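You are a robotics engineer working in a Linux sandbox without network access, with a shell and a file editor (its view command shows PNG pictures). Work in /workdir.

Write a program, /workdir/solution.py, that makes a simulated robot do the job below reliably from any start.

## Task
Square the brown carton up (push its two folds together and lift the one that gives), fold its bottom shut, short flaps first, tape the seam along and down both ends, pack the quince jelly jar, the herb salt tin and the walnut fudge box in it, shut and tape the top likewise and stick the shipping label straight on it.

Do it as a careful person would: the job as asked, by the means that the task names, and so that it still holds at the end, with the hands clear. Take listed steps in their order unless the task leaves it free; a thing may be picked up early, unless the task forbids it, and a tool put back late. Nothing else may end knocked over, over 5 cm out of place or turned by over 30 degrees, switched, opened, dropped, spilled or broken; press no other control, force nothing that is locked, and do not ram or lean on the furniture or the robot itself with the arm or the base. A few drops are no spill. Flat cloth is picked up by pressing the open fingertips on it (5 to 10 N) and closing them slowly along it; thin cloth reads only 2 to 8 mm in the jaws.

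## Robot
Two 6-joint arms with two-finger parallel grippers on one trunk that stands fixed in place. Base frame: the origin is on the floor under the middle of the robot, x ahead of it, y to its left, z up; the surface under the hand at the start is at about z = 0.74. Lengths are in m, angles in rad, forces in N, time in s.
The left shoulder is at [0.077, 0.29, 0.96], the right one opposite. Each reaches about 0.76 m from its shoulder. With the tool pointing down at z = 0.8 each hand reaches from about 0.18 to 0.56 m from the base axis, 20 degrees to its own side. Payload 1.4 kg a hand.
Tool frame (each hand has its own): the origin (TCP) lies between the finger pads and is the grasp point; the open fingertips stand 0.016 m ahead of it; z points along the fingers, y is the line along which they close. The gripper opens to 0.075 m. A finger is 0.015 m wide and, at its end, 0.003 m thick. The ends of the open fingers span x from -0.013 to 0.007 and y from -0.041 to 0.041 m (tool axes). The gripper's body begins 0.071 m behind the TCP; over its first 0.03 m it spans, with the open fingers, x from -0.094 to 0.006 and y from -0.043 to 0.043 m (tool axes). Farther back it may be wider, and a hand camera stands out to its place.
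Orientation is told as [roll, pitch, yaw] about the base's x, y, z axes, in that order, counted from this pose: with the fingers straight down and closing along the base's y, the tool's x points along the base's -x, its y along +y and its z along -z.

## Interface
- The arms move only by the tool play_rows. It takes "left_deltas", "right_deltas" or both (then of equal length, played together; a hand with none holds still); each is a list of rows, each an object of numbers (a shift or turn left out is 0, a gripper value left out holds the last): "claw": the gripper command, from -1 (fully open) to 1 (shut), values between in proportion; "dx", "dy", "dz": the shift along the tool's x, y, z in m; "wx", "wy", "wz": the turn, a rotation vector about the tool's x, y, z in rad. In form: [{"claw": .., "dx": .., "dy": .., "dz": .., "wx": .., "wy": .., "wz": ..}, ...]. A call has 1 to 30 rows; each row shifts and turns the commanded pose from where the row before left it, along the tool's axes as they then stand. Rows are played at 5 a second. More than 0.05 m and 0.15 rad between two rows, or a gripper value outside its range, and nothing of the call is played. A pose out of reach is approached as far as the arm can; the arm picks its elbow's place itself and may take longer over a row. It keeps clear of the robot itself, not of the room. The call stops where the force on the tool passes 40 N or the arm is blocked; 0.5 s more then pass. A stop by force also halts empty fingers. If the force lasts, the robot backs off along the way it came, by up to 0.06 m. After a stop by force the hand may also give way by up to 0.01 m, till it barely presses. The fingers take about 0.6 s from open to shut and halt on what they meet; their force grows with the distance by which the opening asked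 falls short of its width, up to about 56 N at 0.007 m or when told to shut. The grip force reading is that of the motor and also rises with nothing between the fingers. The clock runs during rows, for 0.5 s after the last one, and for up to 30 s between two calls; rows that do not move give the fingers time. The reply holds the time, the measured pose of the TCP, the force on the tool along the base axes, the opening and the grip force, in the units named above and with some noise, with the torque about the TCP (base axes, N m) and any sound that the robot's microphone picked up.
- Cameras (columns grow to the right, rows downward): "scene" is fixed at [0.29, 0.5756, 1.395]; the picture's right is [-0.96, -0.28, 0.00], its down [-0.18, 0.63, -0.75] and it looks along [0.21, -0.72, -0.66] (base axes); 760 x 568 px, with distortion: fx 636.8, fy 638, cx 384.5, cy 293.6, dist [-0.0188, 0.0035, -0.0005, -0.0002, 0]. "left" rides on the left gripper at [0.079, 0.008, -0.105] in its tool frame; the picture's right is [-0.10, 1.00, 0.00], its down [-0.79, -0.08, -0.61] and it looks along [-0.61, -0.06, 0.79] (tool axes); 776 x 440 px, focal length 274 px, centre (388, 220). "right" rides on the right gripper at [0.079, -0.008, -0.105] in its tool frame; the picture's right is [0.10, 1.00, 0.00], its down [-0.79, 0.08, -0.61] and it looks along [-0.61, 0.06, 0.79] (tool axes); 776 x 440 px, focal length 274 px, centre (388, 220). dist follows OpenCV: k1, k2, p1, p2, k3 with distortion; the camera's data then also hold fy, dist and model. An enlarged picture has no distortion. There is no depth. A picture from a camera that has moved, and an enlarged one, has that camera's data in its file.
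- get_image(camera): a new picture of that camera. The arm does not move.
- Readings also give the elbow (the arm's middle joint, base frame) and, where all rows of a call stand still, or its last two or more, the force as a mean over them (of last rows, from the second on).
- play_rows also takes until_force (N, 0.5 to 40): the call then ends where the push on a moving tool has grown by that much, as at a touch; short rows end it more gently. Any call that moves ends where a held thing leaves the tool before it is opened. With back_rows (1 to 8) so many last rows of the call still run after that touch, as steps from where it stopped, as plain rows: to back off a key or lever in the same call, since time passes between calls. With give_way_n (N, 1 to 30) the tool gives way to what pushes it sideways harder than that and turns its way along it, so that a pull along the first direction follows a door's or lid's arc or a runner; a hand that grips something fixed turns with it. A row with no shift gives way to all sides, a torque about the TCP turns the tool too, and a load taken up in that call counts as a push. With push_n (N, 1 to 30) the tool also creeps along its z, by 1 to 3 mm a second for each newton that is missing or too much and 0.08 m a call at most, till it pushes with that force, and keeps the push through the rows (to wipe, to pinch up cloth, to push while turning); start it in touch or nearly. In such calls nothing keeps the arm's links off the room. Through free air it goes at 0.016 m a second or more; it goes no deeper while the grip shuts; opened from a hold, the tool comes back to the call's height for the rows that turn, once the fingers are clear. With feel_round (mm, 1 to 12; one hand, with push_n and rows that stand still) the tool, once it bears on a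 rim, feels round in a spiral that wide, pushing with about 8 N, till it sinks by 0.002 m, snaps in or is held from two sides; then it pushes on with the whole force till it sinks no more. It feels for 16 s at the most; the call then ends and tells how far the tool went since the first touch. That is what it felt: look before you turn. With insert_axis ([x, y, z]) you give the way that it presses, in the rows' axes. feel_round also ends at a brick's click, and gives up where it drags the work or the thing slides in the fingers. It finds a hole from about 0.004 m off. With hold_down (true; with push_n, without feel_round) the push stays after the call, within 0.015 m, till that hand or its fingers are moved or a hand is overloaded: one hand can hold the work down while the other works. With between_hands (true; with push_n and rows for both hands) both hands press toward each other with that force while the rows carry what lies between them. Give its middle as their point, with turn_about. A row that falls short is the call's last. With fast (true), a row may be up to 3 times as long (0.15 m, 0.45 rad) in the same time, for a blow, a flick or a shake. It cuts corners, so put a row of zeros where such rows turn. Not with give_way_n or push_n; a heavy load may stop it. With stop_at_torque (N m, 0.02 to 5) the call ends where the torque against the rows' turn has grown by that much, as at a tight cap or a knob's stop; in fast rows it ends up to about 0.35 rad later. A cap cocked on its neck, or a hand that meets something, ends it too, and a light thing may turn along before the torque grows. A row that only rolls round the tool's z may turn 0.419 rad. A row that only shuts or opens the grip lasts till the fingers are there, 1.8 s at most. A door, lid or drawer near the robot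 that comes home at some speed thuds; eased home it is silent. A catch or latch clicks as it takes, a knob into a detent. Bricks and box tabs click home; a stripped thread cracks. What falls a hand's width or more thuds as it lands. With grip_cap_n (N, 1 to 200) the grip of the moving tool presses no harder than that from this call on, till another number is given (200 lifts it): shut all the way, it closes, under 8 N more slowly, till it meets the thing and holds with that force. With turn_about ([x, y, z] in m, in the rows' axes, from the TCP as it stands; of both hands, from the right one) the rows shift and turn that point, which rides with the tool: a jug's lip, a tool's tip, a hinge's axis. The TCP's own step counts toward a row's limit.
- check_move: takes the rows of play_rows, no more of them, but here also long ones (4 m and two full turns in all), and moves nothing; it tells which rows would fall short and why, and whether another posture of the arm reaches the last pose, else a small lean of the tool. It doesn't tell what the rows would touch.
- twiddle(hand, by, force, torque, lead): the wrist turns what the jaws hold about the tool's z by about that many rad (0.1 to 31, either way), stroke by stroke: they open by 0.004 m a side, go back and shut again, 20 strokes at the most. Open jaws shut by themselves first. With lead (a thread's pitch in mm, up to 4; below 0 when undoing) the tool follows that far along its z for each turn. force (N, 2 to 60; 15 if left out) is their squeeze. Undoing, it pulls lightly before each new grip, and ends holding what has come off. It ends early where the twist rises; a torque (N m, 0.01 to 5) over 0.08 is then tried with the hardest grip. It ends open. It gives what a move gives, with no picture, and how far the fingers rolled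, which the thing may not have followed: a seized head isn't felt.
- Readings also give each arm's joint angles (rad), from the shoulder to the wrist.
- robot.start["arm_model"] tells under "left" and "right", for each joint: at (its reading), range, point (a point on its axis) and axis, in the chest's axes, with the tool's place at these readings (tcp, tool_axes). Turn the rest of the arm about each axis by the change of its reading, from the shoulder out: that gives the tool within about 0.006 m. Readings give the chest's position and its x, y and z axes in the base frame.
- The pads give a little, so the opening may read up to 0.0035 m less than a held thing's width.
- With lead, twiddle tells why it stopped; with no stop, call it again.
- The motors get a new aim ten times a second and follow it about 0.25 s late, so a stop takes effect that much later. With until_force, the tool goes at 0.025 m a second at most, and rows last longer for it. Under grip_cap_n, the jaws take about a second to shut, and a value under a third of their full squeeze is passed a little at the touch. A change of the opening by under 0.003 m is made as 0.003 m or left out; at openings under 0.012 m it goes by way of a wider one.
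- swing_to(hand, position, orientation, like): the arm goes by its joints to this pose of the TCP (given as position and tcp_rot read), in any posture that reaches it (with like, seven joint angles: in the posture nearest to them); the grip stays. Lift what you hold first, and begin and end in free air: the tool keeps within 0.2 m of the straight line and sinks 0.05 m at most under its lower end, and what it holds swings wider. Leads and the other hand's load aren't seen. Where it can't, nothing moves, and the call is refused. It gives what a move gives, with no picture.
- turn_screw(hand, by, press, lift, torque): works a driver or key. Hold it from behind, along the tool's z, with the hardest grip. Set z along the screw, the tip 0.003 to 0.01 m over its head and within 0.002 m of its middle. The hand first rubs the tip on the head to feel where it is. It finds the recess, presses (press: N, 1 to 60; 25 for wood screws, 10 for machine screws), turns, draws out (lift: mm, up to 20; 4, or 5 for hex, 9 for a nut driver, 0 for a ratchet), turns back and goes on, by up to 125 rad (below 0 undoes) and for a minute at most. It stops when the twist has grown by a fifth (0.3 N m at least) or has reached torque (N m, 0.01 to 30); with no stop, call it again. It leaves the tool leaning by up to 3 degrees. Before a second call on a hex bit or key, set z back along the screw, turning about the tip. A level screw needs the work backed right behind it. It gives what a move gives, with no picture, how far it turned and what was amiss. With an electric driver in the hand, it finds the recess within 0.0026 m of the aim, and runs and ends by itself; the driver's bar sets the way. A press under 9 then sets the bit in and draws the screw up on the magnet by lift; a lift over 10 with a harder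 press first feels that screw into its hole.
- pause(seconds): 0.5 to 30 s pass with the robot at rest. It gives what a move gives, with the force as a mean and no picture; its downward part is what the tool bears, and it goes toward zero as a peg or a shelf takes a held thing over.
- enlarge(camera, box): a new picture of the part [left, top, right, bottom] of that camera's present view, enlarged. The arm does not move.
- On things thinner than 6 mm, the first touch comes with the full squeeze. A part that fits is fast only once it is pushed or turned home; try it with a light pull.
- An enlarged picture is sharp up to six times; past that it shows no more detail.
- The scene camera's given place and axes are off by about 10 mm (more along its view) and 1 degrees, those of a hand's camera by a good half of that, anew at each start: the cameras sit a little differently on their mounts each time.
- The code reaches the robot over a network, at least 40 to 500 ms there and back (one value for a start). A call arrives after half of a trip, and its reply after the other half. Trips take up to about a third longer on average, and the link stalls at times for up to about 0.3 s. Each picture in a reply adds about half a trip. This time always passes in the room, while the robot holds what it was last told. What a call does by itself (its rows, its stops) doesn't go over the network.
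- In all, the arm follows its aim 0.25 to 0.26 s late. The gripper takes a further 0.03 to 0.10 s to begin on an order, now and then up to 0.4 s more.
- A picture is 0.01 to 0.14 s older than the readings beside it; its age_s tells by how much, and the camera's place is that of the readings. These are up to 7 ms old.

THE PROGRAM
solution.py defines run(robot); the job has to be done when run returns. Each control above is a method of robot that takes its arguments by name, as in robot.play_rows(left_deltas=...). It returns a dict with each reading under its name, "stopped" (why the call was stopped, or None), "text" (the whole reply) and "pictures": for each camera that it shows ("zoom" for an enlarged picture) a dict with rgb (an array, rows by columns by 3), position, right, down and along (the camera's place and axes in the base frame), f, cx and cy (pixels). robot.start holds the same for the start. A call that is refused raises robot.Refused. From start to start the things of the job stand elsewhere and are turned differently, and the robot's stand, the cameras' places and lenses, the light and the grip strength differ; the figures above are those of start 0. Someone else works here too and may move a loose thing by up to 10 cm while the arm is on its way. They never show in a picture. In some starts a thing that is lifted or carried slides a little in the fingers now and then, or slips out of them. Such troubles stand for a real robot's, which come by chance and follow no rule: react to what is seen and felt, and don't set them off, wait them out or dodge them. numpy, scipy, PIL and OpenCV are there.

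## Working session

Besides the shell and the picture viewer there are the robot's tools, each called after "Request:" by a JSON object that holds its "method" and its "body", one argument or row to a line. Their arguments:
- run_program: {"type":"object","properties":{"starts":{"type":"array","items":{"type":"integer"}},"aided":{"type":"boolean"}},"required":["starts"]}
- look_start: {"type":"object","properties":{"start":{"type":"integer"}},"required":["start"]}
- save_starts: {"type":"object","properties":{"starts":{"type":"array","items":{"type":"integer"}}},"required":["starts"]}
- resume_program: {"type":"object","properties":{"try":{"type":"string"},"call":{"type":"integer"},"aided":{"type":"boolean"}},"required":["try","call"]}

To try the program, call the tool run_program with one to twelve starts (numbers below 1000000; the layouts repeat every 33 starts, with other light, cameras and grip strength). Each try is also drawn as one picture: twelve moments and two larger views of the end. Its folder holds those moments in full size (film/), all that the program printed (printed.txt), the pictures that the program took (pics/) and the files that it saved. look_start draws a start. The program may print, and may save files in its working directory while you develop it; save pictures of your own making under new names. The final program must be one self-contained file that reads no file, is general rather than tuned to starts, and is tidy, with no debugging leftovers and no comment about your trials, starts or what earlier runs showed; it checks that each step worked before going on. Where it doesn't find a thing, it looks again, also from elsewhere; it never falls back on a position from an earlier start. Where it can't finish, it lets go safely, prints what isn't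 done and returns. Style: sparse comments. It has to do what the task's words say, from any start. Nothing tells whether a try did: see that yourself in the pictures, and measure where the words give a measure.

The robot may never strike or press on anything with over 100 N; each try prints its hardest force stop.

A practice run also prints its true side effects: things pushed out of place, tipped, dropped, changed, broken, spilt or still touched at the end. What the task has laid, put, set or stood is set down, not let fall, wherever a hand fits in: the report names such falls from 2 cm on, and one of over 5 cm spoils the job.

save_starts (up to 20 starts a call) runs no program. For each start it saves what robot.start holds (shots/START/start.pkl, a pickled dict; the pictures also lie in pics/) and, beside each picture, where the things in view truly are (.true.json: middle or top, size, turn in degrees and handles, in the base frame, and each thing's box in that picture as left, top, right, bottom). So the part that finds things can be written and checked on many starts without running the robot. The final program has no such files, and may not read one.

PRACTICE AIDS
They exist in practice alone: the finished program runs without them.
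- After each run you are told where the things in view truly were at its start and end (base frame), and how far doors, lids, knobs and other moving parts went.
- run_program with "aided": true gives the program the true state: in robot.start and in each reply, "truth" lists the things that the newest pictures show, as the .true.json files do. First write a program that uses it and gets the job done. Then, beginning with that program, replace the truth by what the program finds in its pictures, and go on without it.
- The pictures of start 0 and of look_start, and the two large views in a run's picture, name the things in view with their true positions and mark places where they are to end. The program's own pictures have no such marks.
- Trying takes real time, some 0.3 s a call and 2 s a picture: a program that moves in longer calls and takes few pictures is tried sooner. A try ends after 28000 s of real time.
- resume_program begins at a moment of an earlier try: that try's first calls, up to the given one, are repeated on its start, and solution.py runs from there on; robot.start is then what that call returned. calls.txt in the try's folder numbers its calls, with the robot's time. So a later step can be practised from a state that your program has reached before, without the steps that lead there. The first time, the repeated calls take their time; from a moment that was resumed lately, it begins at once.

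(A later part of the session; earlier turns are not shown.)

```bash
cd /workdir; ls; wc -l src/*.py; cat solution.py
```

```text
dev
pics
runs
shots
solution.py
src
start0
tmp
   162 src/a_geom.py
   295 src/b_arm.py
   303 src/c_rig.py
   100 src/d_things.py
   175 src/e_camera.py
   151 src/f_survey.py
   130 src/g_seeing.py
   393 src/h_carton.py
   159 src/i_shut.py
   137 src/j_pack.py
   164 src/k_tape.py
   106 src/l_label.py
   264 src/m_job.py
  2539 total
import sys; sys.path.insert(0,'/workdir/dev')
from lab import *
import lab
def trial(g):
    full=lab.open_up
    for most in (18,18,103):
        lab.open_up=lambda rig: full(rig,most)
        try: lay_flat_open(g)
        except Failed as e:
            print('HITCH',e); let_be(g); g.see_carton(g.carton,*g.outcomes)
        if g.carton.angle>rad(33): break
    lab.open_up=full
def run(robot): start(robot,[0,1,trial])
```

```bash
cd /workdir; cat src/h_carton.py
```

```text
# ---------------------------------------------------------------- squaring up and moving the carton

SPOT = {False: (0.439, -0.176, rad(135)), True: (0.485, -0.203, rad(133))}
SQUARED, TURNED = (0.42, -0.156, rad(124)), (0.425, -0.18, rad(112))
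PAD = np.array([.003, -OPEN / 2, .011])
EDGE = EY * (CREASE['front'] + FLAP)
SPLAY = rad(-18)
MOVABLE = ('carton', 'gun', *GOODS)


def beyond_tips(width):
    points = hand_points(width)
    return points[points[:, 2] < -0.012]


def touch_options(point, R, *turns):
    options, cost = variants(R, *turns)
    return pose(options, -options @ point), cost


def on_fold(angle, out=0.0, up=0.0):
    """Where a pad lies on the right wall, next to the fold that gives, in the carton's frame."""
    lean = rad(np.interp(angle, [50, 100], [40, 22]))
    W = Carton(np.eye(4), rad(angle)).wall('right')[0]
    point = apply(W, [np.interp(angle, [15, 50], [.1415, .1285]), -.072, -CARD]) + [out, 0, up]
    return pose(axes([-np.sin(lean), 0, -np.cos(lean)], -EY), point)


def on_strip(y, z):
    return shift([.022, y, z])


def plan_opening(rig, C):
    """How the left hand pins the lower flap and the right one lifts the fold, and the merit of that."""
    solids = rig.solids(without=MOVABLE)
    pins, cost = touch_options(TIP, axes([.4, .62, -1], -EX), (EX, 7), ([0, .85, .53], 30), (EZ, 12))
    strip, push = C @ on_strip(-.117, .004), C[:3, :3] @ [0, 2, -8]
    stages = [(strip, solids, push), (C @ on_strip(-.143, .004), solids, -EZ * 2.5), (C @ on_strip(-.143, .03), solids)]
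    k, merit = rig['left'].best_of(pins, stages, beyond_tips(0), cost)
    if merit < 0.1:
        return None, None, merit
    solids.update(rig['left'].solids(strip @ pins[k], 0, push))
    pads, cost = touch_options(PAD, np.eye(3), (EY, 55), (EZ, 14), (EX, 7))
    stages = [(C @ on_fold(*p), solids) for p in ((2, .01, .035), (2, .014), (18,), (50,), (48, .02, .04), (103,))]
    j, other = rig['right'].best_of(pads, stages, beyond_tips(OPEN), cost)
    return pins[k], pads[j], min(merit, other)


def plan_slide(rig, C, D):
    """The two hands' poses against the flat carton's folds, in its frame, and their merit."""
    holds, merit = {}, 1
    for hand, x, ways in (('left', -.111, [axes([.35, 0, -1], -EX)]),
                          ('right', .256, [axes(-EZ, EX), axes([.5, 0, -1], -EY)])):
        options, cost = touch_options(TIP, ways, (EY, 15), (EX, 45), (EZ, 20))
        stages = [(T @ shift([x + SIDE[hand] * .008, 0, up]), rig.solids(without=MOVABLE, flat=Carton(T, FLAT).solids()))
                  for T, up in ((C, .04), (C, 0), (D, 0))]
        k, own = rig[hand].best_of(options, stages, beyond_tips(0), cost, 0.015)
        holds[hand], merit = shift([x, 0, .002]) @ options[k], min(merit, own)
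    return holds, merit


def flat_goal(rig):
    """The nearest place for the flat carton at which it can be opened and stood up."""
    C = rig.carton.frame
    x, y, turn = grid(np.arange(-2, 5) * .025, np.arange(-4, 2) * .03, rad([-30, -20, -10, 0, 10, 20]))
    costs = np.hypot(np.hypot(x, y), turn * 0.25) * 3
    rim = shell([-.11, -.127, .005], [.255, .127, .005], .03)
    best = (-9, None)
    for k in np.argsort(costs):
        D = shift([x[k], y[k], 0]) @ C @ shift(EX * .07) @ pose(rz(turn[k])) @ shift(-EX * .07)
        worth = 0.6 if costs[k] else 1
        if best[0] >= min(worth - costs[k], 0.35):
            break
        if costs[k] and (rig.on_table(apply(D, [[.022, -.15, 0], [.26, -.072, 0]])).min() < 0.005 or
                         rig.room(apply(D, rim), MOVABLE).min() < 0.02):
            continue
        merit = plan_opening(rig, D)[2]
        if merit > max(0.1, best[0] + costs[k]):
            merit = min(merit, plan_standing(rig, Carton(D, rad(45)))[0], plan_slide(rig, C, D)[1] if costs[k] else 1)
        if merit > 0.1:
            best = max(best, (min(merit, worth) - costs[k], D), key=lambda pair: pair[0])
    need(best[1] is not None, 'the flat carton lies out of reach')
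    return best[1]


def slide_flat(rig, D):
    C = rig.carton.frame
    holds, merit = plan_slide(rig, C, D)
    need(merit > 0.1, 'the flat carton cannot be slid')

    def both(T, out=0.0, up=0.0):
        return {hand: T @ shift([SIDE[hand] * out, 0, up]) @ holds[hand] for hand in HANDS}

    def squeeze(T, force, down):
        return {hand: T[:3, :3] @ [-SIDE[hand] * force, 0, -down] for hand in HANDS}

    rig.travel(**both(C, .01, .04), jaws=dict.fromkeys(HANDS, 0))
    C = rig.confirm(0.015).frame
    rig.settle(*HANDS)
    rig.expect(*(Carton(D, angle) for angle in sorted({FLAT, rig.carton.angle})))
    rig.move(**both(C, .01), step=.015, pushes=squeeze(C, 0, 1.5))
    rig.move(**both(C), step=.005, pushes=squeeze(C, 3.5, 1.5))
    rig.move(**both(D), step=.01, turn=.03, pushes=squeeze(D, 3.5, 1.5))
    rig.move(**both(D, .01), step=.01, pushes=squeeze(D, 0, 0))
    rig.move(**both(D, .01, .05))
    rig.review()


def pin_flap(rig, C, pin):
    """Sets a left fingertip on the strip of the lower flap that the upper one leaves bare.

    The other fingertip runs on the table and so holds the first one at the height of the gap between the flaps.
    """
    slope = abs(pin[2, 1])
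    rig.move(left=C @ on_strip(-.143, .015) @ pin, step=.015, jaws={'left': 0.0056 / slope - 0.003})
    rig.settle('left')
    rig.move(left=C @ on_strip(-.143, .004) @ pin, step=.005, pushes={'left': -EZ * 2.5})
    rig.debug('down')
    rig.move(left=C @ on_strip(-.121, .004) @ pin, step=.003, pushes={'left': C[:3, :3] @ [0, .6, -2.5]})
    rig.debug('in')
    rig.grip('left', max(0.002, 0.0031 / slope - 0.003), 4)
    rig.debug('closed')
    rig.press(left=C[:3, :3] @ [0, 2.5, -8])
    rig.debug('pinned')


def open_up(rig, most=103):
    """Pins the lower flap, pushes the right fold toward the left one and lifts it till the walls give."""
    c, first = rig.carton, np.degrees(rig.carton.angle)
    pin, pad, merit = plan_opening(rig, c.frame)
    need(merit > 0.1, 'the flat carton lies out of reach')
    rig['right'].point = PAD
    rig.travel(left=c.frame @ on_strip(-.143, .035) @ pin, right=c.frame @ on_fold(first, .01, .035) @ pad,
               jaws={'left': 0.02, 'right': OPEN})
    pin_flap(rig, rig.confirm(0.015).frame, pin)
    C, pinned_at = rig.confirm(0.025).frame, rig['left'].now()

    def fold(places, step, push=(0, 0, 0)):
        rig.move(right=[C @ on_fold(*np.atleast_1d(place)) @ pad for place in places], step=step, turn=.1,
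                 pushes={'right': C[:3, :3] @ push})

    rig.expect(*(Carton(C, angle) for angle in (rad(45), FLAT, rad(10), rad(25))))
    fold([(first, .016, .015)], .01)
    rig.settle('right')
    fold([(first, .014)], .01, (0, 0, -2.5 * (first < 5)))
    fold([(first, .002)], .005, (-3.5, -.7, -2))
    rig.debug('touch')
    angle = first
    for last in [stop for stop in (18, 36, 58, 103) if first + 5 < stop <= most]:
        fold(np.arange(angle + 1, last + 1), *((.008, (-4, -.8, 1)) if angle == first else (.02, (-1.5, -.7, 0))))
        rig.debug(str(last))
        angle, held = last, gap(rig['left'].now(), pinned_at)[0] < 0.009
        if not held:
            break
    rest = 48 if held and angle > 90 else first
    fold([*((t, .004) for t in np.linspace(angle * 0.92, rest, 7)), (rest, .025, .01), (rest, .025, .05)], .025)
    rig.debug('eased')
    rig.press(left=0 * EZ)
    rig.move(left=C @ on_strip(-.15, .035) @ pin)
    rig.debug('unpinned')
    rig['right'].point = TIP
    rig.believe(rig.outcomes[0])
    rig.travel(left=REST['left'])
    rig.review()


def slanted(slant, side):
    """The tool's axes with the jaws astride a flap, coming in over its free edge at a slant."""
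    z = np.c_[np.sin(rad(slant)), -np.cos(rad(slant)), 0 * slant]
    y = side[:, None] * EZ
    return np.stack([np.cross(y, z), y, z], -1)


def pinches(slants, places, depth):
    """Ways to take a flap by its faces, in the flap's frame, with the slant and the place of each."""
    slant, place, side = grid(slants, places, (-1, 1))
    tips = np.c_[place, 0 * place + FLAP - depth, 0 * place]
    holds = pose(slanted(slant, side), tips) @ shift(-TIP)
    card = apply(inv(holds), shell([-.1, 0, 0], [.1, FLAP, 0], .01))
    free = np.min([distance(solid, card) for solid in palm_solids(np.eye(4), -.066)], (0, 2)) > 0.006
    return holds[free], slant[free], place[free]


def pinched(rig, *hands):
    need(min(rig[hand].width for hand in hands) > 0.0008, 'a flap is not between the fingers')


def tilted(E, degrees):
    """The carton's frame when it is tilted about the far edge of its lowest flap, which lies at E."""
    return E @ pose(rx(-rad(degrees))) @ shift(-EDGE)


def astride(F, degrees, aside):
    """A flap's frame, tipped outward about its free edge and shifted to its outer side."""
    return F @ shift(EY * FLAP) @ pose(rx(-rad(degrees))) @ shift([0, -FLAP, -aside])


def rising(c, lift, askew):
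    """The states of the half-open carton on its way from lying to standing at the work spot."""
    goal = standing(*np.add(SPOT[False], [0, 0, rad(askew)]), c.angle)
    first, last = c.frame @ shift(EDGE), goal.frame @ shift(EDGE) @ pose(rx(np.pi / 2))
    way = [(0, 34, 0, .5), (.05, 38, .6, 1), (.25, 45, 1, 1), (.5, 52, 1, 1), (.75, 62, 1, 1), (1, 72, .5, 1),
           (1, 78, 0, .5), (1, 90, 0, .1)]
    return [c.but(tilted(raised(between(first, last, t), up * lift), tilt), flaps={BACK: SPLAY * hanging})
            for t, tilt, up, hanging in way]


def before_flap(c, pitch):
    return shift(EZ * .015 - c.frame[:3, 1] * .035) @ astride(c.flap(*BACK), pitch, .022)


def plan_standing(rig, c, askews=(0,)):
    """The merit of the right hand's best hold on the upper long flap, that hold, its pitch, and the carton's way."""
    holds, slant, place = pinches(range(-56, 57, 8), (-.06, -.03, 0, .03, .06), 0.035)
    around, best = rig.solids(without=MOVABLE), (-9, None, None, None)
    for askew, lift, pitch in zip(*grid(askews, (.03, .06, .09), (40, 52))):
        way, extra = rising(c, lift, askew), lift + 0.005 * (pitch + askew) - 0.23
        stages = [(T, {**around, **s.solids([BACK])})
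                  for T, s in ((before_flap(c, pitch), c), *((s.flap(*BACK), s) for s in way))]
        k, merit = rig['right'].best_of(holds, stages, hand_points(.02), abs(place) * 2 + abs(slant) * .002)
        merit = min(merit, rig.room(np.vstack([s.points() for s in way]), MOVABLE).min() / 0.025)
        best = max(best, (merit - extra, holds[k], pitch, way), key=lambda plan: plan[0])
        if merit > 0.7:
            break
    return best


def stand_up(rig):
    """The right hand takes the half-open carton by its upper long flap and stands it bottom up."""
    c = rig.carton
    merit, H, pitch, way = plan_standing(rig, c, (0, 20, 40))
    need(merit > -0.1, 'the right hand finds no way to stand the carton up')
    A = astride(c.flap(*BACK), pitch, .022) @ H
    rig.travel(right=before_flap(c, pitch) @ H, jaws={'right': OPEN})
    rig.confirm()
    rig.expect(way[-1], c)
    rig.move(right=A, step=.015)
    skews = np.linspace(pitch, 0, 7)
    widths = 0.035 * np.sin(rad(skews)) + 0.004
    path = [astride(c.but(tilted(c.frame @ shift(EDGE), .7 * (pitch - skew))).flap(*BACK, -rad(.3 * (pitch - skew))),
                    skew, (width - 0.004) / 2) @ H for skew, width in zip(skews, widths)]
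    rig.play({'right': [between(A, path[0], .5), path[0], path[0], *path, path[-1], path[-1]]},
             {'right': [widths[0] + .004] * 3 + [*widths[1:-1], 0]})
    pinched(rig, 'right')
    poses = [s.flap(*BACK) @ H for s in way]
    for part in (poses[1:6], poses[6:]):
        rig.move(right=part, step=.022)
    rig.settle('right', tries=1)
    rig.debug('stood')
    rig.grip('right', [.01, .03, .05], 5)
    rig.debug('let go')
    rig.move(right=raised(poses[-1], 0.012) @ shift(-EZ * 0.06))
    rig.review()


def square_up(rig, most=152):
    """Both hands take a long flap and push the two sharp folds together, past square, so that it stays square."""
    c, flaps = rig.carton, {'right': BACK, 'left': FRONT}
    holds, slant, place = pinches(range(-48, 49, 8), (-.06, -.03, 0, .03, .06), 0.035)

    def sheared(angle, up=0.006):
        s = standing(*SQUARED, rad(angle))
        return s.but(raised(s.frame, up), flaps=dict.fromkeys(flaps.values(), SPLAY))

    states = [c.but(raised(c.frame, 0.006), flaps=dict.fromkeys(flaps.values(), SPLAY)), sheared(95), sheared(most)]
    H = {}
    for hand, flap in flaps.items():
        stages = [(s.flap(*flap) @ shift(EY * out), {**rig.solids(carton=s.solids([flap])),
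                                                     **(rig['right'].solids(s.flap(*BACK) @ H['right'], .02) if H else {})})
                  for s, out in ((states[0], .04), *((s, 0) for s in states))]
        H[hand] = holds[rig[hand].select('square the carton', holds, stages, hand_points(.02),
                                         abs(place) * 2 + abs(slant) * .002)]

    def both(states):
        return {hand: [s.flap(*flap) @ H[hand] for s in states] for hand, flap in flaps.items()}

    A = {hand: astride(c.flap(*flap), np.degrees(c.flaps.get(flap, 0) - SPLAY), 0) @ H[hand] for hand, flap in flaps.items()}
    rig.travel(**{hand: T @ shift(-EZ * .055) for hand, T in A.items()}, jaws=dict.fromkeys(HANDS, .06))
    rig.confirm(0.012)
    rig.expect(standing(*SQUARED, rad(88)).folded(-6, -6))
    rig.move(**A, step=.02)
    rig.together(both([states[0].but(c.frame)]), jaws=dict.fromkeys(HANDS, 0))
    rig.press(2, left=0 * EZ)
    pinched(rig, *HANDS)
    rig.together(both([states[0], *map(sheared, np.linspace(np.degrees(c.angle) + 10, most, 11))]), .02)
    rig.call('pause', seconds=4)
    rig.debug('sheared')
    rig.together(both([*map(sheared, np.linspace(most, 88, 6)), sheared(88, 0)]), .02)
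    rig.play({hand: [rig[hand].aim] * 3 for hand in HANDS}, dict.fromkeys(HANDS, .05))
    rig.move(**{hand: raised(rig[hand].aim, .012) @ shift(-EZ * .075) for hand in HANDS})
    rig.review()


def turn_over(rig):
    """Two fingertips lift the carton by its ends and roll it toward its heavy, shut side."""
    c, lid = rig.carton, rig.carton.lid()
    first = lid[2, 2] > 0.5
    pivot = apply(lid, [0, 0, -.079])
    start, end = planar(*pivot[:2], heading(lid[:3, 0]), pivot[2]), planar(*TURNED, .821)
    top = .9 if first else .865
    way = [(0, pivot[2], 0, 0), (.15, (pivot[2] + top) / 2 + .005, 10, 10), (.5, top, 36, 36), (1, top - .01, 65, 65),
           (1, end[2, 3], 65, 90)]
    frames = [between(start, end, t) for t, *_ in way]
    frames = [raised(P, z - P[2, 3]) for P, (_, z, *_) in zip(frames, way)]
    H = {}
    for hand in HANDS:
        inward = EX * SIDE[hand]
        F = shift(-inward * (LONG / 2 + CARD))
        stages = [(start @ shift(-inward * .02) @ F, rig.solids())]
        for P, (*_, turn, roll) in zip(frames, way):
            T = P @ pose(rx(rad(turn))) @ F
            body = c.but(P @ pose(rx(rad(roll))) @ inv(start) @ c.frame).solids()
            stages.append((T, rig.solids(carton=body), P[:3, :3] @ inward * 7))
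        H[hand] = F @ rig[hand].choose('turn the carton over', stages,
                                       lambda R: 0.3 * np.abs(np.arccos(R[..., 2] @ inward) - rad(55)))

    def both(P, turn, out=0.0):
        return {hand: P @ pose(rx(rad(turn)), -EX * SIDE[hand] * out) @ H[hand] for hand in HANDS}

    def squeeze(P, force, up=0.0):
        return {hand: P[:3, 0] * SIDE[hand] * force + EZ * up for hand in HANDS}

    rig.travel(**both(start, 0, .02), jaws=dict.fromkeys(HANDS, 0))
    rig.confirm()
    on_side, shut = (c.but(end @ pose(rx(rad(roll))) @ inv(start) @ c.frame) for roll in (90 * first, 0))
    rig.expect(standing(*TURNED, upright=True), on_side.resting(), shut.resting())
    rig.move(**both(start, 0, .004), step=.01)
    rig.settle(*HANDS)
    rig.move(**both(start, 0), step=.005, pushes=squeeze(start, 7))
    for P, (*_, turn, roll) in zip(frames[1:], way[1:]):
        rig.together(both(P, turn), .015, .09, pushes=squeeze(P, 7, .6 * (roll < 90)))
        rig.debug(f'turn {roll}')
    rig.press(**squeeze(end, 0))
    rig.move(**both(end, 65, .03), step=.012)
    rig.things['carton'] = {**rig.outcomes[0].solids(), 'side': box(end, [-.11, -.11, -.1], [.11, .11, .075])}
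    rig.travel(**REST)
    rig.review()


def turned_over(rig):
    """Whether the carton stands upright. Its outline is the same either way up, so the tape has to tell."""
    c = rig.carton
    if abs(c.frame[2, 1]) > 0.7:
        place = (*c.middle()[:2], heading(c.frame[:3, 0]), c.angle)
        bottom_up = standing(*place).folded(90, 90, 90)
        cover = tape_cover(rig.views, bottom_up.lid(), np.arange(-.08, .081, .01))
        if np.isfinite(cover) and c.upright() == (cover > 0.5):
            rig.believe(bottom_up if cover > 0.5 else standing(*place, True))
    return rig.carton.upright()


def at_spot(c, spot, within=0.014, degrees=4.5):
    x, y, yaw = spot
    return np.linalg.norm(c.middle()[:2] - [x, y]) < within and abs(wrap(heading(c.frame[:3, 0]) - yaw)) < rad(degrees)


def lead(rig, flaps, way):
    """A hand takes one of these upright flaps from above, and by it leads the carton through the given states."""
    c, plans = rig.carton, []
    holds, slant, place = pinches(range(-48, 49, 8), (-.04, -.02, 0, .02, .04), .03)
    cost = abs(slant) * .003 + abs(place) * 3
    for hand, flap in (('right', BACK), ('right', FRONT), ('left', FRONT), ('left', BACK)):
        if flap in flaps:
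            stages = [(raised(s.flap(*flap), up), rig.solids(carton=s.solids([flap])))
                      for s, up in ((c, .045), *((s, 0) for s in (c, *way)), (way[-1], .045))]
            k, merit = rig[hand].best_of(holds, stages, hand_points(.04), cost)
            plans.append((min(merit, 0.4), hand, [s.flap(*flap) @ holds[k] for s in (c, *way)]))
    merit, hand, path = max(plans, key=lambda plan: plan[0])
    need(merit > 0.1, 'no hand finds a way to take the carton by a flap')
    rig.travel(**{other_of(hand): REST[other_of(hand)]})
    rig.travel(**{hand: raised(path[0], 0.045)}, jaws={hand: 0.05})
    rig.confirm(0.012)
    rig.expect(way[-1])
    rig.move(**{hand: path[0]}, step=0.02)
    rig.settle(hand)
    rig.grip(hand, [.03, .015, .005, 0], 5)
    pinched(rig, hand)
    rig.move(**{hand: path[1:]}, step=0.015, turn=0.07)
    rig.settle(hand)
    rig.grip(hand, 0.04, 4)
    rig.move(**{hand: raised(path[-1], 0.045)})
    rig.review()


def shift_carton(rig, spot):
    c = rig.carton
    goal = standing(*spot, c.angle, c.upright()).frame
    lead(rig, (FRONT, BACK), [c.but(raised(between(c.frame, goal, t), 0.003 * (t < 1))) for t in (.2, .8, 1)])


def splay(rig, flap):
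    """Bends a long flap outward, off the way of the short ones."""
    lead(rig, [flap], [rig.carton.but(flaps={flap: rad(angle)}) for angle in (-12, -24, -6)])
```

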